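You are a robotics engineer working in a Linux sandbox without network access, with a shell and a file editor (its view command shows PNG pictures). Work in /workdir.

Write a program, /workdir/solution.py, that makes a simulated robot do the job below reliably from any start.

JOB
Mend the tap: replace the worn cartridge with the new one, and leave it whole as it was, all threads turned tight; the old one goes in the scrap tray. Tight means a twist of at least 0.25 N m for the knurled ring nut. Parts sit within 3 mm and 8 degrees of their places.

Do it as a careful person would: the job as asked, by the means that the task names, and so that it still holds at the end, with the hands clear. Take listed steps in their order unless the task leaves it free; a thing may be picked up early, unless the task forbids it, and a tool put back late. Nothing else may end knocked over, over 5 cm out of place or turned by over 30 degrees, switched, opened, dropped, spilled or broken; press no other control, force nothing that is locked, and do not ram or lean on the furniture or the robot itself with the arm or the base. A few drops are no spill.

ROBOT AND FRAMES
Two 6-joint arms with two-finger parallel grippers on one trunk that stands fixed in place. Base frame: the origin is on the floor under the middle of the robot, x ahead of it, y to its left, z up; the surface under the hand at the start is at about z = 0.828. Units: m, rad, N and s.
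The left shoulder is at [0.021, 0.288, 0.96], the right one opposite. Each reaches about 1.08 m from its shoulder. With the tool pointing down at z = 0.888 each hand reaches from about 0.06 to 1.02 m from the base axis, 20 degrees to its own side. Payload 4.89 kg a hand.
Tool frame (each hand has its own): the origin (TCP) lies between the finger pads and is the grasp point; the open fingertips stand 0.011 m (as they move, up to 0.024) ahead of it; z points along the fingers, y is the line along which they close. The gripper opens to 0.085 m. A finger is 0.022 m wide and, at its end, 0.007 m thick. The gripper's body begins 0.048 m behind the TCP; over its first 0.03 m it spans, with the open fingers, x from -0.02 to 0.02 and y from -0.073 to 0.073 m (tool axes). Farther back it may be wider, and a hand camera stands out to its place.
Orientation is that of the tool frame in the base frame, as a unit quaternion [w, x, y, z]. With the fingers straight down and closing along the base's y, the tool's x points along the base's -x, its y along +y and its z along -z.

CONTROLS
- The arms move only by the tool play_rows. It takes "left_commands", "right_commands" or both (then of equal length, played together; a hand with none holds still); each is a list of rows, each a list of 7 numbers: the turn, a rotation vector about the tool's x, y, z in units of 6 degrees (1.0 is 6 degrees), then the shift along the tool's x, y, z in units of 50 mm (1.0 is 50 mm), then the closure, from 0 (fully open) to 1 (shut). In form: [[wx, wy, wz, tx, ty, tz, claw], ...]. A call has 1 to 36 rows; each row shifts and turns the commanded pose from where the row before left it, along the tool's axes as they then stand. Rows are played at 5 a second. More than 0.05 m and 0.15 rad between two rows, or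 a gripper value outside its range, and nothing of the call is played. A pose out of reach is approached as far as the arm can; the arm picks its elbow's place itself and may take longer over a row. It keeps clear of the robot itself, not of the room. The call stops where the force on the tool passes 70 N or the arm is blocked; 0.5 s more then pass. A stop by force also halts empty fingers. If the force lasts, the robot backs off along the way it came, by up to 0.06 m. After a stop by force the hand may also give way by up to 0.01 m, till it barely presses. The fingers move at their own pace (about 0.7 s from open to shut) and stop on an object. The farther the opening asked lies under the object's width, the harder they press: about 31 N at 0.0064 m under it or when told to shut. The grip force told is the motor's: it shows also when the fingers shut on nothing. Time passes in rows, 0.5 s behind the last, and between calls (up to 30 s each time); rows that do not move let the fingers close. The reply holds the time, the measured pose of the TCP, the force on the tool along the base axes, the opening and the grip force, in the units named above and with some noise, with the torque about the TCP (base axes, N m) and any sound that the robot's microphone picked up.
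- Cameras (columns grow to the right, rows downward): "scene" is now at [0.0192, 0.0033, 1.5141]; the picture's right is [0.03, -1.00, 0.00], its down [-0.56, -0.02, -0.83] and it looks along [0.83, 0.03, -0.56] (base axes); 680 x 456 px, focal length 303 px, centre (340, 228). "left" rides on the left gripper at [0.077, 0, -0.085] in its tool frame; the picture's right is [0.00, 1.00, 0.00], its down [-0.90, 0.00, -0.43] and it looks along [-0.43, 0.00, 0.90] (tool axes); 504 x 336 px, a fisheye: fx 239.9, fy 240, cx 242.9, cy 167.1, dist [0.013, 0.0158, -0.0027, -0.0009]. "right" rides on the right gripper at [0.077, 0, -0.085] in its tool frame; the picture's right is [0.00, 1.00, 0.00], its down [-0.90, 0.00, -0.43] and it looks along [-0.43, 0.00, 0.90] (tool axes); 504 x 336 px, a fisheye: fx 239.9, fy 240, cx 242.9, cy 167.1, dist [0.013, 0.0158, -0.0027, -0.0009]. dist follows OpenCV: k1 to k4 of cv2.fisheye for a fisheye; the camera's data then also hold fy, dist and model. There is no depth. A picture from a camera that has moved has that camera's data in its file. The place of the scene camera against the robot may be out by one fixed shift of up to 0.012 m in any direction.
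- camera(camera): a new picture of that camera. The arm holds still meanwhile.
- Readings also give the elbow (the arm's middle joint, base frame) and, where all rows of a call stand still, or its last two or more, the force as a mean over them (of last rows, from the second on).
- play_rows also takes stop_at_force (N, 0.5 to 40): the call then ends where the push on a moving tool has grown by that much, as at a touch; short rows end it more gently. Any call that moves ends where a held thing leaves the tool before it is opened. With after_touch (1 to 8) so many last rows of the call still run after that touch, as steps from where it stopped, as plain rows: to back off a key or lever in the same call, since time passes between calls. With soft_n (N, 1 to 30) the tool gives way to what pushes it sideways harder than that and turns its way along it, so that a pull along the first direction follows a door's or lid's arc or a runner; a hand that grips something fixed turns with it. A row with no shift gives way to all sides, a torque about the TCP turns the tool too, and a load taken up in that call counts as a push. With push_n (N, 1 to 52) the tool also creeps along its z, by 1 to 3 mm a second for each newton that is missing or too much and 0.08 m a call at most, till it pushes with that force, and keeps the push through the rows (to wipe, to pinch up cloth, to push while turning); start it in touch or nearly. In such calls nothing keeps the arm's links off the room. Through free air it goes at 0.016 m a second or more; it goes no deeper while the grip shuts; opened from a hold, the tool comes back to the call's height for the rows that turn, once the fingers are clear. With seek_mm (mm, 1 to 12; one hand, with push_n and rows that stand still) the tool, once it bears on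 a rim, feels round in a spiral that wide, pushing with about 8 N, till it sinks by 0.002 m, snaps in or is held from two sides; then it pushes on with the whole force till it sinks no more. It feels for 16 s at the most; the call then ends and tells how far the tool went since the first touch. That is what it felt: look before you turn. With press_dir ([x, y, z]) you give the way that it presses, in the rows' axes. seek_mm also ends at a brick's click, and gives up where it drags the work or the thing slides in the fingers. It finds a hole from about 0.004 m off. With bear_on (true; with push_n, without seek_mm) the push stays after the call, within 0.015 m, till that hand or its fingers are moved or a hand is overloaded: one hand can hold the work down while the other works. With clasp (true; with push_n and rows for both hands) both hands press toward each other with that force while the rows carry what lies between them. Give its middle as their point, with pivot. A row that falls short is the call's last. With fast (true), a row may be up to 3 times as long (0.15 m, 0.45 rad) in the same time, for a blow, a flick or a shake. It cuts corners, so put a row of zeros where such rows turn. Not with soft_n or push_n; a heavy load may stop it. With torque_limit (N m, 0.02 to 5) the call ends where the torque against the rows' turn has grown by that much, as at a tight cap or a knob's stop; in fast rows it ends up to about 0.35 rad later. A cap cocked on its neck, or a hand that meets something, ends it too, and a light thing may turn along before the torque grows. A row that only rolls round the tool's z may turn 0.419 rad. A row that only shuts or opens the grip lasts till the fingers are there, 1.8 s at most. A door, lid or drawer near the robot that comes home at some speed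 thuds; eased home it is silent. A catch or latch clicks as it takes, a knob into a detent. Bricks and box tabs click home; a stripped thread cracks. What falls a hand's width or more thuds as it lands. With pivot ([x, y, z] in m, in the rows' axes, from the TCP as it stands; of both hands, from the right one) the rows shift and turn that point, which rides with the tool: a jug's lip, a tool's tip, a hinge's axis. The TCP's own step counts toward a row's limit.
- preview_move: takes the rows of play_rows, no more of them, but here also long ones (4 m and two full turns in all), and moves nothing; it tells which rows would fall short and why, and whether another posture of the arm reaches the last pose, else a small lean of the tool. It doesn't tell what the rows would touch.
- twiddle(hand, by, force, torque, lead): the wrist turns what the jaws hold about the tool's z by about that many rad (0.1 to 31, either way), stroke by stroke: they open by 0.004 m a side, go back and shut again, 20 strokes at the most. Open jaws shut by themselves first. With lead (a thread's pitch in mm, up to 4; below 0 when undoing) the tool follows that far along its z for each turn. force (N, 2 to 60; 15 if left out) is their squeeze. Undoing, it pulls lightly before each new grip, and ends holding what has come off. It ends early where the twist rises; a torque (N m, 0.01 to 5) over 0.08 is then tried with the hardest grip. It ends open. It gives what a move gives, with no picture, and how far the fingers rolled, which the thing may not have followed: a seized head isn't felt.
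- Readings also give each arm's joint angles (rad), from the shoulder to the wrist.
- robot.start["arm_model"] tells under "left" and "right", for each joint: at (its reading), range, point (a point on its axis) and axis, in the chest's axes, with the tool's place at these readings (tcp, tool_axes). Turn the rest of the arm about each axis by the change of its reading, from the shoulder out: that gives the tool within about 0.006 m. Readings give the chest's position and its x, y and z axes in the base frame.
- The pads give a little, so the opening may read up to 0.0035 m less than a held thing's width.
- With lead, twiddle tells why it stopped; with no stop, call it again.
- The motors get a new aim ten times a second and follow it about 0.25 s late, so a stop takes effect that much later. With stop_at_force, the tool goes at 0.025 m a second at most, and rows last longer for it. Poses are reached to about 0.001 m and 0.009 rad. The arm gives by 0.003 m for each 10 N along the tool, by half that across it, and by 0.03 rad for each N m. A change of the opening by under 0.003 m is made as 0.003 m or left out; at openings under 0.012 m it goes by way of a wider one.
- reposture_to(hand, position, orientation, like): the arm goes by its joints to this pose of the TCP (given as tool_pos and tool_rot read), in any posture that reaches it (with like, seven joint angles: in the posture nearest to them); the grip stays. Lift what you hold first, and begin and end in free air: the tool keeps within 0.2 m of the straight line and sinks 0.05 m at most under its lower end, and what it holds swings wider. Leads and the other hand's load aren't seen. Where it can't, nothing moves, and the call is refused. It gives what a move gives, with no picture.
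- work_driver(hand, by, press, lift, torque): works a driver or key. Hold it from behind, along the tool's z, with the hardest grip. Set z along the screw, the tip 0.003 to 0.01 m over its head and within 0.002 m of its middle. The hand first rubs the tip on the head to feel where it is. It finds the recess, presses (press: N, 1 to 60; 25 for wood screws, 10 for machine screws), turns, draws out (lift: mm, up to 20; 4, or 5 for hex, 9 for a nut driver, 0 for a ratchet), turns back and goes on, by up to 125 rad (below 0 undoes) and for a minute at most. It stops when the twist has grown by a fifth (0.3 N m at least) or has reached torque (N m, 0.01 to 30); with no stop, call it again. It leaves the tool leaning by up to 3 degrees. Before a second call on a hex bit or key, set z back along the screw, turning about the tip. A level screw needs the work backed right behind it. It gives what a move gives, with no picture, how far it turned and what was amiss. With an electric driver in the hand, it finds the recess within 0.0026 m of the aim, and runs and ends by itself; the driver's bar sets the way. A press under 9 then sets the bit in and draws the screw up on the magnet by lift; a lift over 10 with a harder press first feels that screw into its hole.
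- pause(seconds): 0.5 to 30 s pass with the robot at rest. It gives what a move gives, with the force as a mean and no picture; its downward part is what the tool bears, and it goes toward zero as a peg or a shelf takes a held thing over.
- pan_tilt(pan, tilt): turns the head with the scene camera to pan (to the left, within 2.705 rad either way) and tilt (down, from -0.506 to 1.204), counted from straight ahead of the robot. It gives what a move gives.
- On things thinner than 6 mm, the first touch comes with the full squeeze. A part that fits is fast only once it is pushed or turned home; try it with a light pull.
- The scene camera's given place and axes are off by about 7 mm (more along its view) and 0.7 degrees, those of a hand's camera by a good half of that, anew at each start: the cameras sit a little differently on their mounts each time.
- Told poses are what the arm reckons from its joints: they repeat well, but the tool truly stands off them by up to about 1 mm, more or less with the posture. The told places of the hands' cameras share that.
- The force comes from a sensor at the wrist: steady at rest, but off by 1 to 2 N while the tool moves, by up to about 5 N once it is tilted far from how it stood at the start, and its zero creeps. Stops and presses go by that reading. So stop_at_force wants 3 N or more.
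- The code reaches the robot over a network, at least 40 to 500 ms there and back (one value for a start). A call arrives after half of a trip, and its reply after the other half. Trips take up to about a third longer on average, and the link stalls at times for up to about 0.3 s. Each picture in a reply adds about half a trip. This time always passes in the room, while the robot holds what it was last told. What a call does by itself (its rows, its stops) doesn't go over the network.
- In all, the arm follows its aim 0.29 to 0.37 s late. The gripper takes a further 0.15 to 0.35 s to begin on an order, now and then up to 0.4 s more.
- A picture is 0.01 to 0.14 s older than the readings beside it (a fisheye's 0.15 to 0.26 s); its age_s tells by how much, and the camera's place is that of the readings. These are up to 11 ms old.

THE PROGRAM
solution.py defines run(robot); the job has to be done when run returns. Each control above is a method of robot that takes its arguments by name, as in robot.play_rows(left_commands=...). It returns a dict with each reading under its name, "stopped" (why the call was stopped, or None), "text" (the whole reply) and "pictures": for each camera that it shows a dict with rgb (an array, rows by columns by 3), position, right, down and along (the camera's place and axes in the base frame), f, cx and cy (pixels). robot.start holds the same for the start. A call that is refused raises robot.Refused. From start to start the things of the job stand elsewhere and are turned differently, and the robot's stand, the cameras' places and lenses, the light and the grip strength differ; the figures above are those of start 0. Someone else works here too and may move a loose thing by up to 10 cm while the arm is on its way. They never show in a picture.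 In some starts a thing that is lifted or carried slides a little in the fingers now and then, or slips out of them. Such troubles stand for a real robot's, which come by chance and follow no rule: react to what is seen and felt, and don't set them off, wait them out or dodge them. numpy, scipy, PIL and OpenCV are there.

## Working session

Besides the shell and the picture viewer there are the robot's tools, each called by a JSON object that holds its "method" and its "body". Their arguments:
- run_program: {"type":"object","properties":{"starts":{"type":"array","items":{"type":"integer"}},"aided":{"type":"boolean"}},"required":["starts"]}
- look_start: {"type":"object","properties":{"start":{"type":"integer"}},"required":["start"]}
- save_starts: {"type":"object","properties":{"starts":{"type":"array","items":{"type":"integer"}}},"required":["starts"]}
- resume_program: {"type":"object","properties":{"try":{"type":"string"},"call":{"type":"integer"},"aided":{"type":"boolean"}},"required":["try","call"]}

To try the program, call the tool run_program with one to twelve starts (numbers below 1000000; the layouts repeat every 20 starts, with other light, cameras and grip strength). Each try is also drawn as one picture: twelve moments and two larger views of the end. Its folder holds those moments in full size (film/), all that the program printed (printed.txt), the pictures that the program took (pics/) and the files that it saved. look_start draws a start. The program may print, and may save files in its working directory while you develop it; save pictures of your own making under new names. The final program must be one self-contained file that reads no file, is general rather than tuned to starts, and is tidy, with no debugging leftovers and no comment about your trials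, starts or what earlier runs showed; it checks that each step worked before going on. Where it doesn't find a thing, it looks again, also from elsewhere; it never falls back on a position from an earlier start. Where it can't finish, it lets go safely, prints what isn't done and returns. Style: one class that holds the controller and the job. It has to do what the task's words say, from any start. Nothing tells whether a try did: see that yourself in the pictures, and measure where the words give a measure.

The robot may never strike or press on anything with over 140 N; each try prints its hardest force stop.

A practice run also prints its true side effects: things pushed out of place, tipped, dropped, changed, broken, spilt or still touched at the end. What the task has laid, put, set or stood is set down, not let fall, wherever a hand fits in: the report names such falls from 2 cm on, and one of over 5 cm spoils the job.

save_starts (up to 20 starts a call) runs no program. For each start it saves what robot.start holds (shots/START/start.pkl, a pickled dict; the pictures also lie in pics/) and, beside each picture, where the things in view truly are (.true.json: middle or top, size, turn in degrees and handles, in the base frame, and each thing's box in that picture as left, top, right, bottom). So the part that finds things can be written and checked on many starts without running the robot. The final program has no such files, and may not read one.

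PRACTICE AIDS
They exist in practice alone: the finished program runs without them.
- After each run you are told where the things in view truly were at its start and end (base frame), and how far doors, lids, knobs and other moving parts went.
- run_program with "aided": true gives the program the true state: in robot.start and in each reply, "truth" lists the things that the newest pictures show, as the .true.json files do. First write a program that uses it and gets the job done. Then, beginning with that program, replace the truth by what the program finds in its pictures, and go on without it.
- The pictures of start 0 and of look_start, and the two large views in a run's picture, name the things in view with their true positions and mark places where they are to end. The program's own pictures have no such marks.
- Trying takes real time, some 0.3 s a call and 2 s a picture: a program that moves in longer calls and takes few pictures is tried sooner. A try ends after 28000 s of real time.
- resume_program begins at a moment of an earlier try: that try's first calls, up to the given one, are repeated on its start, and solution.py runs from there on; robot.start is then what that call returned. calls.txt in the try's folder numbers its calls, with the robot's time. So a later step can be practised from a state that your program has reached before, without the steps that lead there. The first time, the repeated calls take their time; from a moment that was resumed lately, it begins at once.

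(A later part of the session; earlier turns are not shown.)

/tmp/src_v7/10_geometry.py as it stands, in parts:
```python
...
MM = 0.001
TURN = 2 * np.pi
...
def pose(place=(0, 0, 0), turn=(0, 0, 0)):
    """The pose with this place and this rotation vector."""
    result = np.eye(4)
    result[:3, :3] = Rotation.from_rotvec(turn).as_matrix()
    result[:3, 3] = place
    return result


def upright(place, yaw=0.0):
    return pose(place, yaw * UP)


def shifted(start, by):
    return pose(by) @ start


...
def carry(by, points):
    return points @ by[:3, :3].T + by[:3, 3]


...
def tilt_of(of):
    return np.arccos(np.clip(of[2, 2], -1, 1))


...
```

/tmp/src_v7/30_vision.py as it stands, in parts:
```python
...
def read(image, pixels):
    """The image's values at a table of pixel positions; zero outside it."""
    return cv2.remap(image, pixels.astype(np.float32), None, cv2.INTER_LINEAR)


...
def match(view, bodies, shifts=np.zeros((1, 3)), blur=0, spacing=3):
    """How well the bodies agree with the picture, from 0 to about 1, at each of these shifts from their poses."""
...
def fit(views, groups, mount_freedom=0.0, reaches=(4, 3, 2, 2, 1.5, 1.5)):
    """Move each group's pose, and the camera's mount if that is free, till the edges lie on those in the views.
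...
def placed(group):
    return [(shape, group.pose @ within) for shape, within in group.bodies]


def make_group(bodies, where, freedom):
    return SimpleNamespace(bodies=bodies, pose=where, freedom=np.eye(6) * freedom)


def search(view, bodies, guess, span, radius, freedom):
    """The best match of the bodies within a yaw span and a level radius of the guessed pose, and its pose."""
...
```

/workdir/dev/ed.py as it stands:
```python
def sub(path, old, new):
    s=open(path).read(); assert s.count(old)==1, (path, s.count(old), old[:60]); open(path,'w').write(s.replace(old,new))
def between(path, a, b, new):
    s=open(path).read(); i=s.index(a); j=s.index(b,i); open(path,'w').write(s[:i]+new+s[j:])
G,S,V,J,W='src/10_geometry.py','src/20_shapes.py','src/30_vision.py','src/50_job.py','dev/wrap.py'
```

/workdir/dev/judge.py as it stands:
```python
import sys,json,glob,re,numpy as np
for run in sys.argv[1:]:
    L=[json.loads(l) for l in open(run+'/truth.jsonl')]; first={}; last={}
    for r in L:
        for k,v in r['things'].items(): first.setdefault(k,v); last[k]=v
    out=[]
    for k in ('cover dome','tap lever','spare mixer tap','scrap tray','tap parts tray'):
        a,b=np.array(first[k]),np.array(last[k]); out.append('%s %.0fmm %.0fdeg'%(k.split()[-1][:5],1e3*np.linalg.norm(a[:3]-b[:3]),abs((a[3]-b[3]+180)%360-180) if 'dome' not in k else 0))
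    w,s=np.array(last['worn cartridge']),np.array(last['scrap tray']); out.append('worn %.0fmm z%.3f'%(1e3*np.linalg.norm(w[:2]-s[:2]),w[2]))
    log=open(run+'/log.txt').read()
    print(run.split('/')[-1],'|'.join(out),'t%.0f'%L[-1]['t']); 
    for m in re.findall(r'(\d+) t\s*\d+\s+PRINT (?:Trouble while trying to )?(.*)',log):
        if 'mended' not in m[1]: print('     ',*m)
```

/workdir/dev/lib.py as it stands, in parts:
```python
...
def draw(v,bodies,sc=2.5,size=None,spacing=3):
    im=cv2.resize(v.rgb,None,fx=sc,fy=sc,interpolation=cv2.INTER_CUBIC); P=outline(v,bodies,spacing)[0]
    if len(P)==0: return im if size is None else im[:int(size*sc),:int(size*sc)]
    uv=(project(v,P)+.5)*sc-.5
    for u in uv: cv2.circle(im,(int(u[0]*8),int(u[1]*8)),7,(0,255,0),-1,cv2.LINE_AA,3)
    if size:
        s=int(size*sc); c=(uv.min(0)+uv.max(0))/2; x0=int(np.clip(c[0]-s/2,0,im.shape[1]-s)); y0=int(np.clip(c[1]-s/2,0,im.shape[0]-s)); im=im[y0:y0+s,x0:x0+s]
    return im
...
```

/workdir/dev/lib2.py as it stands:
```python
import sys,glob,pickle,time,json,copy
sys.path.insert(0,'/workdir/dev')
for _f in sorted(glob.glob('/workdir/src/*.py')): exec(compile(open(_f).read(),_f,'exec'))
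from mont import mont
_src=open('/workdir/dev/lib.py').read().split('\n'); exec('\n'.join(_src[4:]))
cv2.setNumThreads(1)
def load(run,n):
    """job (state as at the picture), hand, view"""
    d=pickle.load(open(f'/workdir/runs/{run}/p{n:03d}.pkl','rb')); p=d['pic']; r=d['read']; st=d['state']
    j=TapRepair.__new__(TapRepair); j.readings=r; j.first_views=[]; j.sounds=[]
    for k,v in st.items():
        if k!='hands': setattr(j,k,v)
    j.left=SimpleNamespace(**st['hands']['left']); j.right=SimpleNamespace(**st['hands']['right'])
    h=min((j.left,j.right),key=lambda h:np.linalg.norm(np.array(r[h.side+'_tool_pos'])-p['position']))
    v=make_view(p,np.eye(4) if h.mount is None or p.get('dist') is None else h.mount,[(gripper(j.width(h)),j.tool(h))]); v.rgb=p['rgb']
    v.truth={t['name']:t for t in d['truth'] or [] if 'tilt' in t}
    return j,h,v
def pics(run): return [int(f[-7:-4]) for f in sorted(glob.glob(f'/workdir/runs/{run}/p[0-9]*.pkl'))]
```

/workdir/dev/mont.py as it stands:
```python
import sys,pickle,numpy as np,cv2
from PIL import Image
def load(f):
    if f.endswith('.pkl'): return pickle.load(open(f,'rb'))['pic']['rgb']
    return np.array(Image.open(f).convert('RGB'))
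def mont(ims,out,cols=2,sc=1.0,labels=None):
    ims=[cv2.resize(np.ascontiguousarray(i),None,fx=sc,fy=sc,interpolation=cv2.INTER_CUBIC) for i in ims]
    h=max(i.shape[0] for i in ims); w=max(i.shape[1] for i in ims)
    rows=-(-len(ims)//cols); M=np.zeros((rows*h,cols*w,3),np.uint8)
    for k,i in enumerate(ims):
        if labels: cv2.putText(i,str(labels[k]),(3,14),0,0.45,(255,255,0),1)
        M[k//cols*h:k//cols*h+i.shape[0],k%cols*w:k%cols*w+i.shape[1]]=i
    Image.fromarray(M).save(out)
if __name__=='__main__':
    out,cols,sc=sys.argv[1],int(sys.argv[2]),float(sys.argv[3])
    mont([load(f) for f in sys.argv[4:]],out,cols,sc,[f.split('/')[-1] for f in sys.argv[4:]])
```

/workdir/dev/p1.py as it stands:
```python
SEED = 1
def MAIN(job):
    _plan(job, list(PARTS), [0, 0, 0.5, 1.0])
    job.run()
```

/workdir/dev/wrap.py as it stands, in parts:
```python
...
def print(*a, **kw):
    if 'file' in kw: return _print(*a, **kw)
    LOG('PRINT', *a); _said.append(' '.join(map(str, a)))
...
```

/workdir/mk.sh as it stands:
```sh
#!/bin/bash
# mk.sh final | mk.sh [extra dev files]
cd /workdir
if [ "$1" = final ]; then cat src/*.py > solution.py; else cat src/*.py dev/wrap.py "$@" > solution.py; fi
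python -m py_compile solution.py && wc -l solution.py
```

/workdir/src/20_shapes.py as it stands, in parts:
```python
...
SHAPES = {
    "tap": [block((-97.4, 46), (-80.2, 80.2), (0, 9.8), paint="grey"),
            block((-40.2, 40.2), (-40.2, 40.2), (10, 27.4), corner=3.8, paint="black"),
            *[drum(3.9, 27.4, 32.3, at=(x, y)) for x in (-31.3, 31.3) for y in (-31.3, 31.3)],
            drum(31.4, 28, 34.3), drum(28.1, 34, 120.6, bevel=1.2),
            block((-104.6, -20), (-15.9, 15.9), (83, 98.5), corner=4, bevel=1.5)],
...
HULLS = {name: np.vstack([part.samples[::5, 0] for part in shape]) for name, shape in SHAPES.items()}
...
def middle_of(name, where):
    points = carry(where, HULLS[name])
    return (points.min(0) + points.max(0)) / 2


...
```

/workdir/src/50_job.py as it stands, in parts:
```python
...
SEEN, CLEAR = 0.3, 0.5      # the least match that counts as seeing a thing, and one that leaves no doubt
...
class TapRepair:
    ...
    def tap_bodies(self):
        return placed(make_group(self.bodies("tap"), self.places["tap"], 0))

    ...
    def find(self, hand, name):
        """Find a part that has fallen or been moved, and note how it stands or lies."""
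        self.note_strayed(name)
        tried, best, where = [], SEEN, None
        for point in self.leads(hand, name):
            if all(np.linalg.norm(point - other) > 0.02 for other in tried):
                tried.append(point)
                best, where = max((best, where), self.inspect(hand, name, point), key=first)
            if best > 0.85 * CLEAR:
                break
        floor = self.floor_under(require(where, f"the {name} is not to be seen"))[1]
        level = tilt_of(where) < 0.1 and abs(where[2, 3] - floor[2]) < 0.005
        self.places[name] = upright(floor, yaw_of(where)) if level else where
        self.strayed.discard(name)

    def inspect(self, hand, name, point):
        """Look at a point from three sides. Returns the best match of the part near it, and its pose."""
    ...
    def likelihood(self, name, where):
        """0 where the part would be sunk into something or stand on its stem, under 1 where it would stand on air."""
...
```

```bash
cd /workdir && export OMP_NUM_THREADS=1 OPENBLAS_NUM_THREADS=1 && cat > dev/i6.py <<'E'
exec(open('/workdir/dev/lib2.py').read())
run='037_start56'; P=pics(run); ims=[]
for n in (334,366):
    L=[load(run,k) for k in [p for p in P if n-14<p<=n][-3:]]; j,h,_=L[-1]; vs=[x[2] for x in L]; t=vs[-1].truth['tap lever']
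    for v in vs: v.blockers+=j.tap_bodies()
    best=[]
    for a in np.arange(12)*TURN/12:
        R=pose(turn=np.radians(t['tilt'])*np.array([np.cos(a),np.sin(a),0]))@upright((0,0,0),np.radians(t['yaw']+90))
        w=shifted(R,np.array(t['centre'])-carry(R,np.array([-.0325,0,.0175])))
        g=make_group([(SHAPES['lever'],np.eye(4))],w,[.005]*3+[.1]*3); fit(vs,[g],reaches=(8,6,5,4,3,2,2,1.5))
        best.append((np.mean([match(v,placed(g))[0] for v in vs]),g.pose))
    s,w=max(best,key=first); print(n,s,[match(v,[(SHAPES['lever'],w)])[0] for v in vs],np.degrees(tilt_of(w)),'x axis z',w[2,0],'y axis z',w[2,1],middle_of('lever',w),carry(w,HULLS['lever'])[:,2].min(),j.likelihood('lever',w))
    ims+=[draw(v,[(SHAPES['lever'],w)],sc=2,size=220) for v in vs]
mont(ims,'/workdir/view/a.png',3)
E
python dev/i6.py
```

```text
334 0.46628849331504446 [np.float64(0.6522908548760014), np.float64(0.0), np.float64(0.7465746250691321)] 21.399797858124337 x axis z -0.3590268147269571 y axis z 0.06505702858058891 [0.62 0.08 0.86] 0.8286607980321482 1
366 0.6237189108115597 [np.float64(0.7181211005515179), np.float64(0.5261842201248658), np.float64(0.6268514117582956)] 19.924410566140654 x axis z -0.34069526249505455 y axis z 0.007604677230258853 [0.62 0.08 0.86] 0.8284619201688189 1
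```

View /workdir/view/a.png

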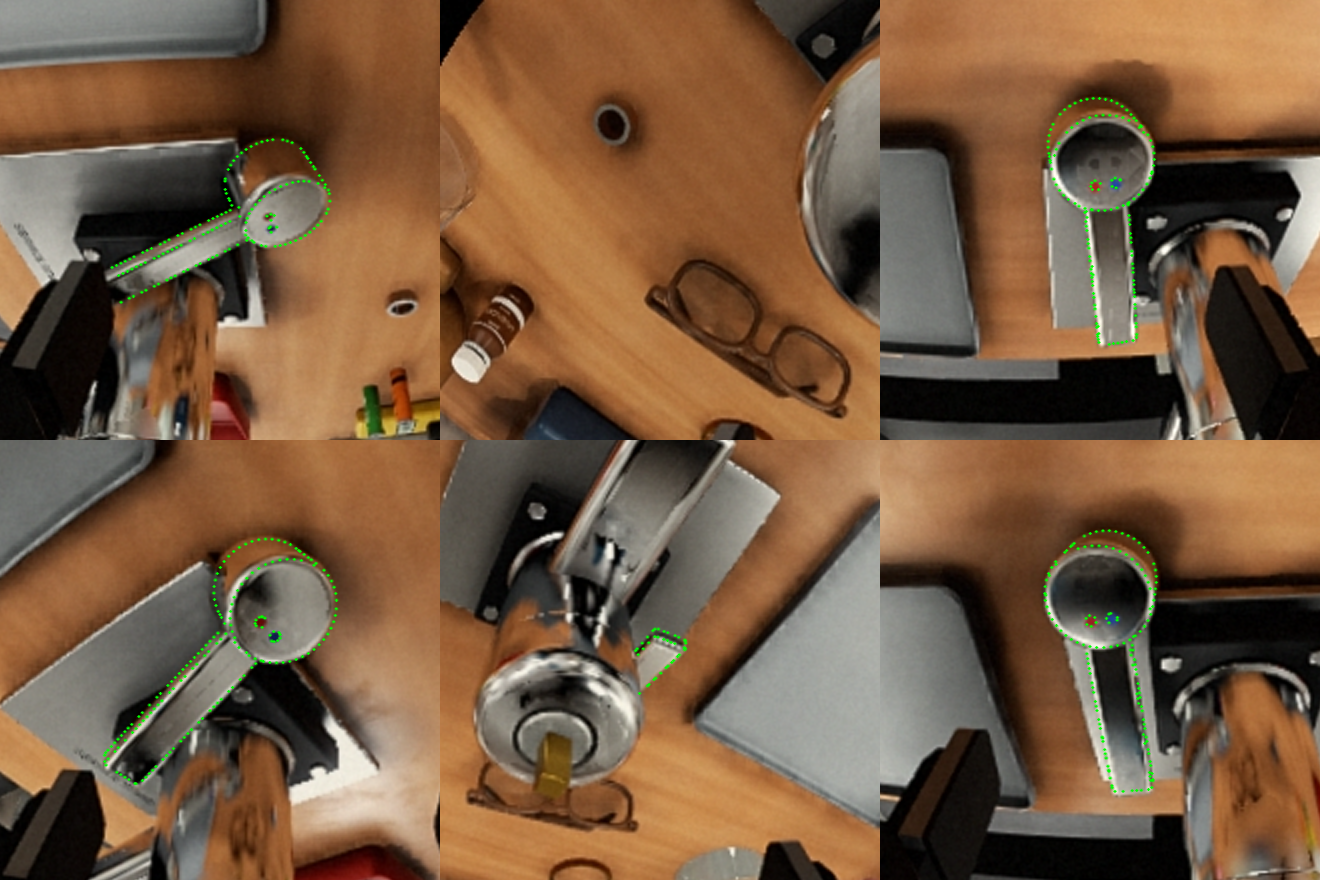

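```bash
cd /workdir && export OMP_NUM_THREADS=1 OPENBLAS_NUM_THREADS=1 && python - <<'E'
exec(open('dev/ed.py').read())
between(S,'''    turned_part = name in ("nut", "dome")''','''    return [shifted(turned, floor) if on_axis''','''    leans = [(0, roll) for roll in range(-7 if name == "lever" else 0, 6 if "cartridge" in name else 9)]
    if name == "lever":     # either end may be propped up on something
        leans += product((-0.35, 0.35), range(-6, 9, 2))
    turns = [pose(turn=Rotation.from_euler("ZYX", (yaw * TURN / 24, pitch, roll * np.pi / 8)).as_rotvec())
             for yaw in range(24) for pitch, roll in leans if name not in ("nut", "dome") or yaw == 0 or 0 < roll < 8]
''')
E
grep -l "inspect [a-z]* lever" runs/0{2[4-9],3}*/log.txt | tr '\n' ' '; (timeout 560 python dev/i1.py lever runs/037_start56 > /tmp/o1.txt & timeout 560 python dev/i1.py lever runs/033_start49 runs/029_* runs/030_* > /tmp/o2.txt; wait); cat /tmp/o1.txt /tmp/o2.txt
```

```text
runs/029_start14/log.txt runs/029_start16/log.txt runs/029_start2/log.txt runs/033_start49/log.txt runs/036_start1/log.txt runs/036_start14/log.txt runs/036_start23/log.txt runs/036_start36/log.txt runs/036_start48/log.txt runs/037_start56/log.txt 037_start56 315 lever tap old 0.22 new 0.22 false e171 tilt 44/21 3 14s
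037_start56 334 lever     old 0.35 new 0.33 false e42 tilt 13/21 3 45s
037_start56 350 lever     old 0.38 new 0.33 false e213 tilt 123/21 3 58s
037_start56 366 lever     old 0.44 new 0.57 TRUE  e0 tilt 22/21 3 47s
037_start56 434 lever     old 0.39 new 0.39 false e112 tilt 75/176 3 60s
037_start56 454 lever     old 0.65 new 0.65 TRUE  e1 tilt 177/176 3 20s
037_start56 527 lever     old 0.56 new 0.56 TRUE  e1 tilt 1/0 3 20s
033_start49 321 lever     old 0.41 new 0.39 false e255 tilt 123/169 3 57s
033_start49 341 lever     old 0.71 new 0.71 TRUE  e1 tilt 171/169 3 19s
029_start14 217 lever     old 0.62 new 0.62 TRUE  e1 tilt 177/176 3 37s
029_start16 247 lever     old 0.63 new 0.63 TRUE  e3 tilt 4/0 3 39s
029_start2 218 lever     old 0.56 new 0.57 TRUE  e1 tilt 6/0 3 20s
```

```bash
cd /workdir && export OMP_NUM_THREADS=1 OPENBLAS_NUM_THREADS=1 && cat > dev/i7.py <<'E'
exec(open('/workdir/dev/lib2.py').read())
import re
out=[]
for a in sys.argv[2:]:
    run,n=a.split(':'); n=int(n); P=pics(run)
    l=[l for l in open(f'/workdir/runs/{run}/log.txt') if re.match(r'\s*%d t.*= inspect'%n,l)][0]
    point=np.array(re.search(r'at \[(.*?)\]',l)[1].split(),float)*MM
    L=[load(run,k) for k in [p for p in P if n-14<p<=n][-3:]]; j,h,_=L[-1]; vs=[x[2] for x in L]; q=list(vs)
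    j.travel=j.set_opening=lambda *a:None; j.choose=lambda *a:(1 if q else None); j.look=lambda h:q.pop(0)
    s,w=j.inspect(h,'lever',point); sh=SHAPES['lever']; per=[]
    for k in (0,1):
        sc=[]
        for v in vs:
            v2=SimpleNamespace(**vars(v)|{'blockers':v.blockers+[([sh[1-k]],w)]}); sc.append(match(v2,[([sh[k]],w)])[0])
        per.append(np.array(sc))
    print(a,'%.2f'%s,[round(match(v,[(sh,w)])[0],2) for v in vs],'drum',per[0],'handle',per[1],flush=True)
    out+=[draw(v,[(sh,w)],sc=1.3,size=200) for v in vs]
mont(out,sys.argv[1],3)
E
python dev/i7.py /tmp/a1.png 037_start56:434 037_start56:350 037_start56:366 & python dev/i7.py /tmp/a2.png 033_start49:321 037_start56:334 037_start56:527; wait; python dev/mont.py /workdir/view/a.png 2 1 /tmp/a1.png /tmp/a2.png
```

```text
033_start49:321 0.39 [np.float64(0.54), np.float64(0.11), np.float64(0.51)] drum [ 0.47 -0.04  0.33] handle [0.58 0.27 0.7 ]
037_start56:434 0.39 [np.float64(0.49), np.float64(0.41), np.float64(0.27)] drum [0.5  0.43 0.07] handle [0.47 0.4  0.45]
037_start56:334 0.33 [np.float64(0.45), np.float64(0.03), np.float64(0.52)] drum [0.53 0.   0.75] handle [0.31 0.05 0.37]
037_start56:350 0.33 [np.float64(0.46), np.float64(0.12), np.float64(0.41)] drum [ 0.23 -0.02  0.28] handle [0.6  0.25 0.54]
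037_start56:527 0.56 [np.float64(0.55), np.float64(0.57), np.float64(0.58)] drum [0.39 0.49 0.47] handle [0.64 0.59 0.65]
037_start56:366 0.57 [np.float64(0.78), np.float64(0.38), np.float64(0.61)] drum [0.76 0.   0.7 ] handle [0.79 0.55 0.5 ]
```

View /workdir/view/a.png

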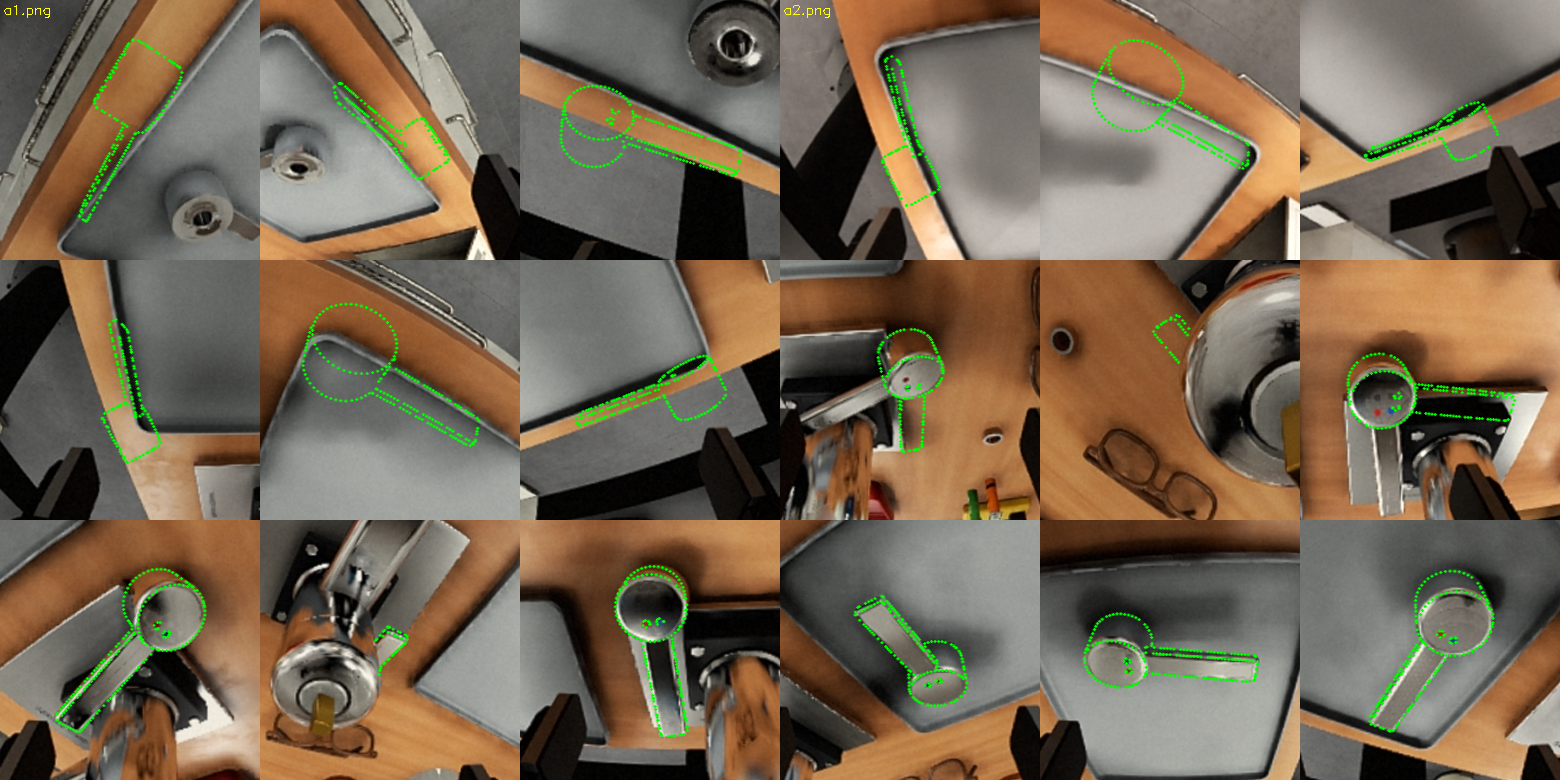

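```bash
cd /workdir && python - <<'E'
exec(open('dev/ed.py').read())
sub(J,'''        tried, best, where = [], SEEN, None
''','''        tried, best, where = [], SEEN, None
        enough = 0.85 * CLEAR if any(piece.paint for piece in SHAPES[name]) else CLEAR    # edges alone mislead more
''')
sub(J,'''            if best > 0.85 * CLEAR:
''','''            if best > enough:
''')
E
sed -i 's/^SEED = 1/SEED = 7/' dev/p1.py; cat dev/p1.py; ./mk.sh dev/inject.py dev/p1.py; awk 'length>120' src/*.py
```

```text
SEED = 7
def MAIN(job):
    _plan(job, list(PARTS), [0, 0, 0.5, 1.0])
    job.run()
1553 solution.py
```

{"method": "run_program", "body": {"starts": [2,5,8,11,13,17], "aided": true}}

```text
start 2: the program ran to its end; ended at 1321 s after 588 calls; force stops 0; side effects: mx worn was dropped, not set down; picture: runs/038_start2/film.png
truly, at the start (base frame, m): spare mixer tap middle [0.663, 0.047, 0.895], turned -113.0 degrees; new cartridge middle [0.692, 0.23, 0.868], turned -135.0 degrees; cover dome middle [0.692, 0.035, 0.964], turned -113.0 degrees; tap lever middle [0.662, 0.048, 0.999], turned -113.0 degrees; scrap tray top [0.666, -0.15, 0.832], turned -85.0 degrees; tap parts tray middle [0.663, 0.31, 0.834], turned -90.0 degrees; scrap tray middle [0.666, -0.15, 0.843], turned -85.0 degrees
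truly, at the end (base frame, m): spare mixer tap middle [0.663, 0.047, 0.895], turned -113.0 degrees; new cartridge middle [0.692, 0.23, 0.868], turned -135.0 degrees; knurled ring nut middle [0.701, 0.298, 0.84], turned 53.0 degrees; cover dome middle [0.609, 0.28, 0.847], turned -126.0 degrees; tap lever middle [0.688, 0.377, 0.849], turned -89.0 degrees; worn cartridge middle [0.638, -0.199, 0.858], turned 154.0 degrees; scrap tray top [0.667, -0.149, 0.832], turned -85.0 degrees
truly, parts that move: battery tester test button slides from 0 (shut) to 3 (open) mm: -0 at the start, -0 to -0 on the way, -0 at the end; ultraviolet box lid turns from 0 (shut) to 100 (open) degrees: -0 at the start, -0 to -0 on the way, -0 at the end; top centre bench drawer slides from 0 (shut) to 380 (open) mm: 0 at the start, 0 to 0 on the way, 0 at the end; wax warmer heat dial turns from 0 (shut) to 180 (open) degrees: 0 at the start, 0 to 0 on the way, 0 at the end; ultrasonic cleaner start button slides from 0 (shut) to 3 (open) mm: -0 at the start, -0 to -0 on the way, -0 at the end; middle centre bench drawer slides from 0 (shut) to 380 (open) mm: 0 at the start, 0 to 0 on the way, 0 at the end; top right bench drawer slides from 0 (shut) to 380 (open) mm: 0 at the start, 0 to 0 on the way, 0 at the end; ultraviolet box start button slides from 0 (shut) to 3 (open) mm: -0 at the start, -0 to -0 on the way, -0 at the end
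t 1320.7 calls 588 cpu 355 troubles 13 Not done: put the worn cartridge in the scrap tray; put in the new cartridge; screw the ring nut tig

start 5: the program ran to its end; ended at 7719 s after 2637 calls; force stops 2, the hardest at 77 N; side effects: mx worn on the floor; mx lever on the floor; gel sample3 was pushed out of place; gel sample2 was pushed out of place; gel sample1 was pushed out of place; mx scrap was pushed out of place; picture: runs/038_start5/film.png
truly, at the start (base frame, m): spare mixer tap middle [0.602, 0.007, 0.895], turned -111.0 degrees; new cartridge middle [0.557, 0.187, 0.868], turned 175.0 degrees; cover dome middle [0.631, -0.004, 0.964], turned -111.0 degrees; tap lever middle [0.6, 0.008, 0.999], turned -111.0 degrees; scrap tray top [0.529, -0.236, 0.832], turned -81.0 degrees; tap parts tray middle [0.564, 0.279, 0.834], turned -92.0 degrees; reading glasses middle [0.76, 0.1, 0.849], turned -78.0 degrees; measuring jug middle [0.79, 0.32, 0.9], turned 110.0 degrees; scrap tray middle [0.529, -0.236, 0.843], turned -81.0 degrees; silver ring middle [0.73, -0.04, 0.832], turned -90.0 degrees
truly, at the end (base frame, m): spare mixer tap middle [0.606, 0.006, 0.895], turned -107.0 degrees; new cartridge middle [0.633, -0.003, 0.964], turned -110.0 degrees; cover dome middle [0.635, -0.003, 0.964], turned -133.0 degrees; tap lever middle [0.301, -0.468, 0.017], turned 67.0 degrees; worn cartridge middle [0.228, -0.179, 0.036], turned -43.0 degrees; scrap tray top [0.527, -0.182, 0.832], turned -19.0 degrees
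truly, parts that move: battery tester test button slides from 0 (shut) to 3 (open) mm: -0 at the start, -0 to -0 on the way, -0 at the end; scent diffuser mist button slides from 0 (shut) to 3 (open) mm: -0 at the start, -0 to -0 on the way, -0 at the end; ultraviolet box lid turns from 0 (shut) to 100 (open) degrees: -0 at the start, -0 to -0 on the way, -0 at the end; ultraviolet box start button slides from 0 (shut) to 3 (open) mm: -0 at the start, -0 to -0 on the way, -0 at the end; top right bench drawer slides from 0 (shut) to 380 (open) mm: 0 at the start, 0 to 0 on the way, 0 at the end; top centre bench drawer slides from 0 (shut) to 380 (open) mm: 0 at the start, 0 to 0 on the way, 0 at the end; wax warmer heat dial turns from 0 (shut) to 180 (open) degrees: 0 at the start, 0 to 0 on the way, 0 at the end; scent diffuser lid turns from 0 (shut) to 110 (open) degrees: -0 at the start, -0 to -0 on the way, -0 at the end
t 7719.0 calls 2637 cpu 4933 troubles 16 Not done: press on the lever; check the scrap tray

start 8: the program ran to its end; ended at 1184 s after 565 calls; force stops 0; side effects: none; picture: runs/038_start8/film.png
truly, at the start (base frame, m): spare mixer tap middle [0.689, -0.102, 0.895], turned -101.0 degrees; new cartridge middle [0.693, 0.104, 0.868], turned 131.0 degrees; cover dome middle [0.719, -0.108, 0.964], turned -101.0 degrees; tap lever middle [0.687, -0.102, 0.999], turned -101.0 degrees; scrap tray top [0.714, -0.354, 0.832], turned -99.0 degrees
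truly, at the end (base frame, m): spare mixer tap middle [0.689, -0.102, 0.895], turned -101.0 degrees; cover dome middle [0.719, -0.108, 0.964], turned -106.0 degrees; tap lever middle [0.687, -0.102, 0.999], turned -100.0 degrees; worn cartridge middle [0.713, -0.354, 0.868], turned -92.0 degrees; scrap tray top [0.714, -0.354, 0.832], turned -99.0 degrees
truly, parts that move: scent diffuser lid turns from 0 (shut) to 110 (open) degrees: -0 at the start, -0 to -0 on the way, -0 at the end; battery tester test button slides from 0 (shut) to 3 (open) mm: -0 at the start, -0 to -0 on the way, -0 at the end; scent diffuser mist button slides from 0 (shut) to 3 (open) mm: -0 at the start, -0 to -0 on the way, -0 at the end; ultraviolet box lid turns from 0 (shut) to 100 (open) degrees: -0 at the start, -0 to -0 on the way, -0 at the end; top right bench drawer slides from 0 (shut) to 380 (open) mm: 0 at the start, 0 to 0 on the way, 0 at the end; ultraviolet box start button slides from 0 (shut) to 3 (open) mm: -0 at the start, -0 to -0 on the way, -0 at the end; top centre bench drawer slides from 0 (shut) to 380 (open) mm: 0 at the start, 0 to 0 on the way, 0 at the end; wax warmer heat dial turns from 0 (shut) to 180 (open) degrees: 0 at the start, 0 to 0 on the way, 0 at the end
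t 1184.2 calls 565 cpu 159 troubles 6 The tap is mended.

start 11: the program ran to its end; ended at 526 s after 240 calls; force stops 6, the hardest at 86 N; side effects: wax1 was pushed out of place; nail lamp was pushed out of place; picture: runs/038_start11/film.png
truly, at the start (base frame, m): spare mixer tap middle [0.504, -0.056, 0.895], turned -117.0 degrees; new cartridge middle [0.484, 0.132, 0.868], turned 77.0 degrees; cover dome middle [0.532, -0.069, 0.964], turned -117.0 degrees; tap lever middle [0.503, -0.055, 0.999], turned -117.0 degrees; scrap tray top [0.546, -0.292, 0.832], turned -82.0 degrees; scrap tray middle [0.546, -0.292, 0.843], turned -82.0 degrees; rechargeable battery middle [0.68, -0.25, 0.853], turned -80.0 degrees; rechargeable battery middle [0.7, -0.215, 0.853], turned -80.0 degrees; battery tester test button middle [0.696, -0.334, 0.851], slid to -0.0 (shut 0.0, open 0.003); tap parts tray middle [0.512, 0.208, 0.834], turned -94.0 degrees; battery tester middle [0.73, -0.33, 0.848], turned -84.0 degrees; silver ring middle [0.68, -0.09, 0.832], turned -90.0 degrees; rinsing cup middle [0.8, -0.17, 0.874], turned -90.0 degrees; ultraviolet box lid middle [0.734, -0.53, 0.885], turned to -0.0 degrees (shut 0.0, open 100.0); measuring jug middle [0.74, 0.27, 0.9], turned 110.0 degrees
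truly, at the end (base frame, m): spare mixer tap middle [0.504, -0.056, 0.895], turned -117.0 degrees; new cartridge middle [0.484, 0.132, 0.868], turned 77.0 degrees; cover dome middle [0.532, -0.069, 0.964], turned -117.0 degrees; tap lever middle [0.683, 0.5, 0.845], turned -133.0 degrees; worn cartridge middle [0.53, -0.069, 0.964], turned -117.0 degrees; scrap tray top [0.546, -0.292, 0.832], turned -82.0 degrees; mixer tap leaflet middle [0.557, 0.631, 0.961], turned -97.0 degrees
truly, parts that move: battery tester test button slides from 0 (shut) to 3 (open) mm: -0 at the start, -0 to -0 on the way, -0 at the end; ultraviolet box lid turns from 0 (shut) to 100 (open) degrees: -0 at the start, -0 to -0 on the way, -0 at the end; ultraviolet box start button slides from 0 (shut) to 3 (open) mm: -0 at the start, -0 to -0 on the way, -0 at the end; top centre bench drawer slides from 0 (shut) to 380 (open) mm: 0 at the start, 0 to 0 on the way, 0 at the end; wax warmer heat dial turns from 0 (shut) to 180 (open) degrees: 0 at the start, 0 to 0 on the way, 0 at the end; facial steamer power switch turns from 0 (shut) to 12 (open) degrees: -0 at the start, -0 to -0 on the way, -0 at the end; wax warmer lid turns from 0 (shut) to 100 (open) degrees: -0 at the start, -0 to -0 on the way, -0 at the end; nail lamp full minute button slides from 0 (shut) to 3 (open) mm: -0 at the start, -0 to -0 on the way, -0 at the end
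t 526.4 calls 240 cpu 175 troubles 10 Not done: take off the lever; take off the dome; take off the ring nut; put the worn cartridge in th

start 13: the program ran to its end; ended at 1425 s after 629 calls; force stops 0; side effects: none; picture: runs/038_start13/film.png
truly, at the start (base frame, m): spare mixer tap middle [0.525, -0.046, 0.895], turned -88.0 degrees; new cartridge middle [0.606, 0.16, 0.868], turned -132.0 degrees; cover dome middle [0.556, -0.045, 0.964], turned -88.0 degrees; tap lever middle [0.524, -0.046, 0.999], turned -88.0 degrees; scrap tray top [0.578, -0.284, 0.832], turned -101.0 degrees; scrap tray middle [0.578, -0.284, 0.843], turned -101.0 degrees; rechargeable battery middle [0.73, -0.25, 0.853], turned -80.0 degrees
truly, at the end (base frame, m): spare mixer tap middle [0.526, -0.046, 0.895], turned -88.0 degrees; cover dome middle [0.556, -0.045, 0.964], turned -77.0 degrees; tap lever middle [0.524, -0.046, 0.999], turned -88.0 degrees; worn cartridge middle [0.577, -0.289, 0.848], turned -74.0 degrees; scrap tray top [0.578, -0.284, 0.832], turned -101.0 degrees; mixer tap leaflet middle [0.561, 0.729, 0.961], turned -87.0 degrees
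truly, parts that move: battery tester test button slides from 0 (shut) to 3 (open) mm: -0 at the start, -0 to -0 on the way, -0 at the end; ultraviolet box lid turns from 0 (shut) to 100 (open) degrees: -0 at the start, -0 to -0 on the way, -0 at the end; ultraviolet box start button slides from 0 (shut) to 3 (open) mm: -0 at the start, -0 to -0 on the way, -0 at the end; electric toothbrush power button slides from 0 (shut) to 3 (open) mm: -0 at the start, -0 to -0 on the way, -0 at the end; wax warmer heat dial turns from 0 (shut) to 180 (open) degrees: 0 at the start, 0 to 0 on the way, 0 at the end; top centre bench drawer slides from 0 (shut) to 380 (open) mm: 0 at the start, 0 to 0 on the way, 0 at the end; middle centre bench drawer slides from 0 (shut) to 380 (open) mm: 0 at the start, 0 to 0 on the way, 0 at the end; top right bench drawer slides from 0 (shut) to 380 (open) mm: 0 at the start, 0 to 0 on the way, 0 at the end
t 1425.2 calls 629 cpu 277 troubles 3 The tap is mended.

start 17: the program ran to its end; ended at 9782 s after 3691 calls; force stops 0; side effects: mx lever on the floor; mx worn was dropped, not set down; picture: runs/038_start17/film.png
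truly, at the start (base frame, m): spare mixer tap middle [0.612, -0.028, 0.895], turned -46.0 degrees; new cartridge middle [0.612, 0.165, 0.868], turned 142.0 degrees; cover dome middle [0.634, -0.007, 0.964], turned -46.0 degrees; tap lever middle [0.611, -0.03, 0.999], turned -46.0 degrees; scrap tray top [0.592, -0.284, 0.832], turned -90.0 degrees; tap parts tray middle [0.598, 0.247, 0.834], turned -92.0 degrees; scrap tray middle [0.592, -0.284, 0.843], turned -90.0 degrees; rechargeable battery middle [0.78, -0.25, 0.853], turned -80.0 degrees; measuring jug middle [0.84, 0.27, 0.9], turned 110.0 degrees; battery tester test button middle [0.796, -0.334, 0.851], slid to -0.0 (shut 0.0, open 0.003); rechargeable battery middle [0.8, -0.215, 0.853], turned -80.0 degrees; reading glasses middle [0.81, 0.05, 0.849], turned -78.0 degrees
truly, at the end (base frame, m): spare mixer tap middle [0.613, -0.028, 0.895], turned -45.0 degrees; new cartridge middle [0.634, -0.008, 0.964], turned -46.0 degrees; knurled ring nut middle [0.635, -0.007, 0.961], turned 118.0 degrees; cover dome middle [0.636, -0.003, 0.975], turned 45.0 degrees; tap lever middle [0.414, -0.173, 0.016], turned 96.0 degrees; worn cartridge middle [0.593, -0.276, 0.851], turned -8.0 degrees; scrap tray top [0.593, -0.281, 0.832], turned -90.0 degrees
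truly, parts that move: battery tester test button slides from 0 (shut) to 3 (open) mm: -0 at the start, -0 to -0 on the way, -0 at the end; ultraviolet box lid turns from 0 (shut) to 100 (open) degrees: -0 at the start, -0 to -0 on the way, -0 at the end; ultraviolet box start button slides from 0 (shut) to 3 (open) mm: -0 at the start, -0 to -0 on the way, -0 at the end; top right bench drawer slides from 0 (shut) to 380 (open) mm: 0 at the start, 0 to 0 on the way, 0 at the end; top centre bench drawer slides from 0 (shut) to 380 (open) mm: 0 at the start, 0 to 0 on the way, 0 at the end; wax warmer heat dial turns from 0 (shut) to 180 (open) degrees: 0 at the start, 0 to 0 on the way, 0 at the end; scent diffuser lid turns from 0 (shut) to 110 (open) degrees: -0 at the start, -0 to -0 on the way, -0 at the end; scent diffuser mist button slides from 0 (shut) to 3 (open) mm: -0 at the start, -0 to -0 on the way, -0 at the end
t 9781.6 calls 3691 cpu 5123 troubles 20 Not done: press on the lever; check the scrap tray
```

```bash
cd /workdir && python dev/judge.py runs/038_* | cut -c1-150
```

```text
038_start11 dome 0mm 0deg|lever 603mm 16deg|tap 0mm 0deg|tray 0mm 0deg|tray 0mm 0deg|worn 224mm z0.964 t526
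      71 take off the lever: the lever slipped out of the fingers
      120 take off the lever: the left hand fell short of its aim
      148 take off the lever: the left hand fell short of its aim
      153 take off the lever: the left hand fell short of its aim
      158 take off the lever: the left hand fell short of its aim
      162 take off the lever: the left hand fell short of its aim
      190 take off the lever: the left hand fell short of its aim
      205 take off the lever: the left hand fell short of its aim
      220 take off the lever: the left hand fell short of its aim
      235 take off the lever: the left hand fell short of its aim
      240 Not done: take off the lever; take off the dome; take off the ring nut; put the worn cartridge in the scrap tray; put in the new cartridge; 
038_start13 dome 0mm 0deg|lever 0mm 0deg|tap 1mm 0deg|tray 0mm 0deg|tray 0mm 0deg|worn 5mm z0.848 t1425
      173 put the worn cartridge in the scrap tray: the worn cartridge slipped out of the fingers
      463 press on the dome: the dome slipped out of the fingers
      516 press on the lever: the lever slipped out of the fingers
038_start17 dome 12mm 0deg|lever 1013mm 142deg|tap 1mm 1deg|tray 3mm 0deg|tray 0mm 0deg|worn 5mm z0.851 t9782
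      93 take off the dome: the dome slipped out of the fingers
      168 take off the ring nut: the nut slipped out of the fingers
      370 take off the ring nut: the left hand fell short of its aim
      593 take off the ring nut: the left hand fell short of its aim
      816 take off the ring nut: the left hand fell short of its aim
      1006 take off the ring nut: the nut is not to be seen
      1207 take off the ring nut: the left hand fell short of its aim
      1425 take off the ring nut: the left hand fell short of its aim
      1727 put the worn cartridge in the scrap tray: the worn cartridge slipped out of the fingers
      1960 put in the new cartridge: the new cartridge slipped out of the fingers
      2142 press on the lever: the lever slipped out of the fingers
      2312 press on the lever: the left hand fell short of its aim
      2476 press on the lever: the fingers did not shut on the lever
      2668 press on the lever: the fingers did not shut on the lever
      2762 press on the lever: the fingers did not shut on the lever
      2946 press on the lever: the fingers did not shut on the lever
      3150 press on the lever: the fingers did not shut on the lever
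      3326 press on the lever: the fingers did not shut on the lever
      3513 press on the lever: the fingers did not shut on the lever
      3685 press on the lever: the left hand fell short of its aim
      3691 Not done: press on the lever; check the scrap tray
038_start2 dome 284mm 0deg|lever 363mm 24deg|tap 0mm 0deg|tray 1mm 0deg|tray 0mm 0deg|worn 58mm z0.858 t1321
      69 take off the lever: the lever slipped out of the fingers
      150 take off the dome: the dome slipped out of the fingers
      233 take off the ring nut: the nut slipped out of the fingers
      297 put the worn cartridge in the scrap tray: the worn cartridge slipped out of the fingers
      323 put the worn cartridge in the scrap tray: the right hand fell short of its aim
      348 put the worn cartridge in the scrap tray: the right hand fell short of its aim
      373 put the worn cartridge in the scrap tray: the right hand fell short of its aim
      398 put the worn cartridge in the scrap tray: the right hand fell short of its aim
      443 put the worn cartridge in the scrap tray: the right hand fell short of its aim
      468 put the worn cartridge in the scrap tray: the right hand fell short of its aim
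      493 put the worn cartridge in the scrap tray: the right hand fell short of its aim
      538 put the worn cartridge in the scrap tray: the right hand fell short of its aim
      583 put the worn cartridge in the scrap tray: the right hand fell short of its aim
      588 Not done: put the worn cartridge in the scrap tray; put in the new cartridge; screw the ring nut tight; press on the dome; press on the leve
038_start5 dome 4mm 0deg|lever 1132mm 178deg|tap 4mm 4deg|tray 54mm 62deg|tray 0mm 0deg|worn 299mm z0.036 t7719
      98 take off the dome: the dome slipped out of the fingers
      206 put the worn cartridge in the scrap tray: the worn cartridge slipped out of the fingers
      388 put the worn cartridge in the scrap tray: the right hand fell short of its aim
      764 put in the new cartridge: the new cartridge slipped out of the fingers
      824 screw the ring nut tight: the nut slipped out of the fingers
      845 screw the ring nut tight: the nut does not come free
      956 press on the lever: the lever slipped out of the fingers
      1194 press on the lever: the fingers did not shut on the lever
      1407 press on the lever: the fingers did not shut on the lever
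      1626 press on the lever: the fingers did not shut on the lever
      1780 press on the lever: the lever slipped out of the fingers
      1975 press on the lever: the fingers did not shut on the lever
      2161 press on the lever: the fingers did not shut on the lever
      2208 press on the lever: the left hand fell short of its aim
      2398 press on the lever: the left hand fell short of its aim
      2632 press on the lever: the left hand fell short of its aim
      2637 Not done: press on the lever; check the scrap tray
038_start8 dome 0mm 0deg|lever 0mm 1deg|tap 0mm 0deg|tray 0mm 0deg|tray 1mm 0deg|worn 1mm z0.868 t1184
      173 put the worn cartridge in the scrap tray: the worn cartridge slipped out of the fingers
      232 put in the new cartridge: the new cartridge slipped out of the fingers
      295 screw the ring nut tight: the nut slipped out of the fingers
      312 screw the ring nut tight: the nut does not come free
      392 press on the dome: the dome slipped out of the fingers
      450 press on the lever: the lever slipped out of the fingers
```

```bash
cd /workdir && for k in 2 5 11 17; do echo "== $k"; grep -h INJECT runs/038_start$k/log.txt | cut -c1-100; done; echo; awk '$1>=297 && $1<=349' runs/038_start2/log.txt | grep -v "  \. r [0-9]* at" | cut -c1-170; python dev/events.py runs/038_start2 | grep worn | cut -c1-120
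```

```text
== 2
 67 t122   INJECT lever tilt 0 at [ 723.7  378.9 1035.9]
148 t309   INJECT dome tilt 0 at [ 654.7  147.9 1051.3]
231 t501   INJECT nut tilt 0 at [ 717.5  298.1 1017.4]
295 t612   INJECT worn cartridge tilt 0 at [ 662.6 -152.1 1005.4]
== 5
 96 t178   INJECT dome tilt 24 at [ 629.4   -3.9 1072.6]
204 t426   INJECT worn cartridge tilt 56 at [ 526.3 -240.3  994.2]
822 t1840    INJECT nut tilt 0 at [ 629.5   -3.7 1040.7]
954 t2135    INJECT lever tilt 0 at [ 628.9   -3.4 1049.7]
== 11
 69 t132   INJECT lever tilt 56 at [ 545.7  276.6 1003.1]
== 17
 91 t168   INJECT dome tilt 24 at [ 634.7   -6.9 1072.2]
166 t352   INJECT nut tilt 0 at [ 627.4    9.6 1052.2]
1725 t3922   INJECT worn cartridge tilt 24 at [ 589.9 -287.1 1035.4]
1958 t4450   INJECT new cartridge tilt 24 at [ 620.6   89.5 1071.9]
2140 t4837    INJECT lever tilt 24 at [ 634.8   -7.5 1050.1]

297 t616    !! the worn cartridge slipped out of the fingers
297 t616  PRINT Trouble while trying to put the worn cartridge in the scrap tray: the worn cartridge slipped out of the fingers
299 t619  . r 1 stop_a=18 at [ 662.4 -152.2 1042.3] F [-2.   1.   0.8] Tz -0.01 w15.9  
299 t619  > pick_up right worn cartridge
299 t619   > find right worn cartridge
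315 t644    = inspect right worn cartridge at [ 661.4 -151.7  847. ] q0.50 err [-0.8  0.4 -0.8] yaw 48.2 tilt 75.7/76 cpu18
315 t644   > lying_grip right worn cartridge
321 t673   . r 2 stop_a=8 at [ 648.5 -190.2  877.8] F [-1.6  0.7  2.1] Tz 0.02 w51.3 the force on the tool changed by a 
322 t674   . r 1 stop_a=8 at [ 648.7 -190.4  877.8] F [-2.2  1.9  3.1] Tz 0.05 w51.3 the force on the tool changed by a 
323 t675   . r 1 stop_a=8 at [ 648.7 -190.2  877.8] F [-2.7  1.6  2.9] Tz 0.02 w51.3 the force on the tool changed by a 
323 t675   !! the right hand fell short of its aim
323 t675  PRINT Trouble while trying to put the worn cartridge in the scrap tray: the right hand fell short of its aim
324 t678  . r 2 stop_a=18 at [ 648.4 -190.5  931.8] F [-2.4  0.7  1. ] Tz 0.02 w51.3  
324 t678  > pick_up right worn cartridge
324 t678   > find right worn cartridge
340 t703    = inspect right worn cartridge at [ 640.5 -197.1  847. ] q0.46 err [-0.2 -0.4 -0.4] yaw 32.1 tilt 76.5/76 cpu18
340 t703   > lying_grip right worn cartridge
346 t732   . r 2 stop_a=8 at [ 648.9 -189.6  877.6] F [-2.5  1.1  3.1] Tz 0.01 w51.3 the force on the tool changed by a 
347 t734   . r 1 stop_a=8 at [ 649.4 -189.9  877.3] F [-2.4  1.9  3.2] Tz 0.02 w51.3 the force on the tool changed by a 
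348 t735   . r 1 stop_a=8 at [ 649.7 -189.9  877.4] F [-2.1  1.9  3.5] Tz 0.04 w51.6 the force on the tool changed by a 
348 t735   !! the right hand fell short of its aim
348 t735  PRINT Trouble while trying to put the worn cartridge in the scrap tray: the right hand fell short of its aim
349 t738  . r 2 stop_a=18 at [ 649.5 -190.1  931.5] F [-1.1  0.7  0.8] Tz 0.03 w51.3  
349 t738  > pick_up right worn cartridge
349 t738   > find right worn cartridge
  t 604-607 worn cartridge [0.689, 0.037, 1.024, -113.0, 0] -> [0.659, -0.153, 1.021, -115.0, 14] | in R [ 2.2  2.7 28.5
  t 609-610 worn cartridge [0.659, -0.153, 0.989, -115.0, 14] -> [0.663, -0.15, 0.976, -116.0, 7] | in R [ 2.6  1.8 29. 
  t 610-612 worn cartridge [0.663, -0.15, 0.976, -116.0, 7] -> [0.637, -0.2, 0.858, 155.0, 76] | in R [ 2.3  1.3 29.3] -
```

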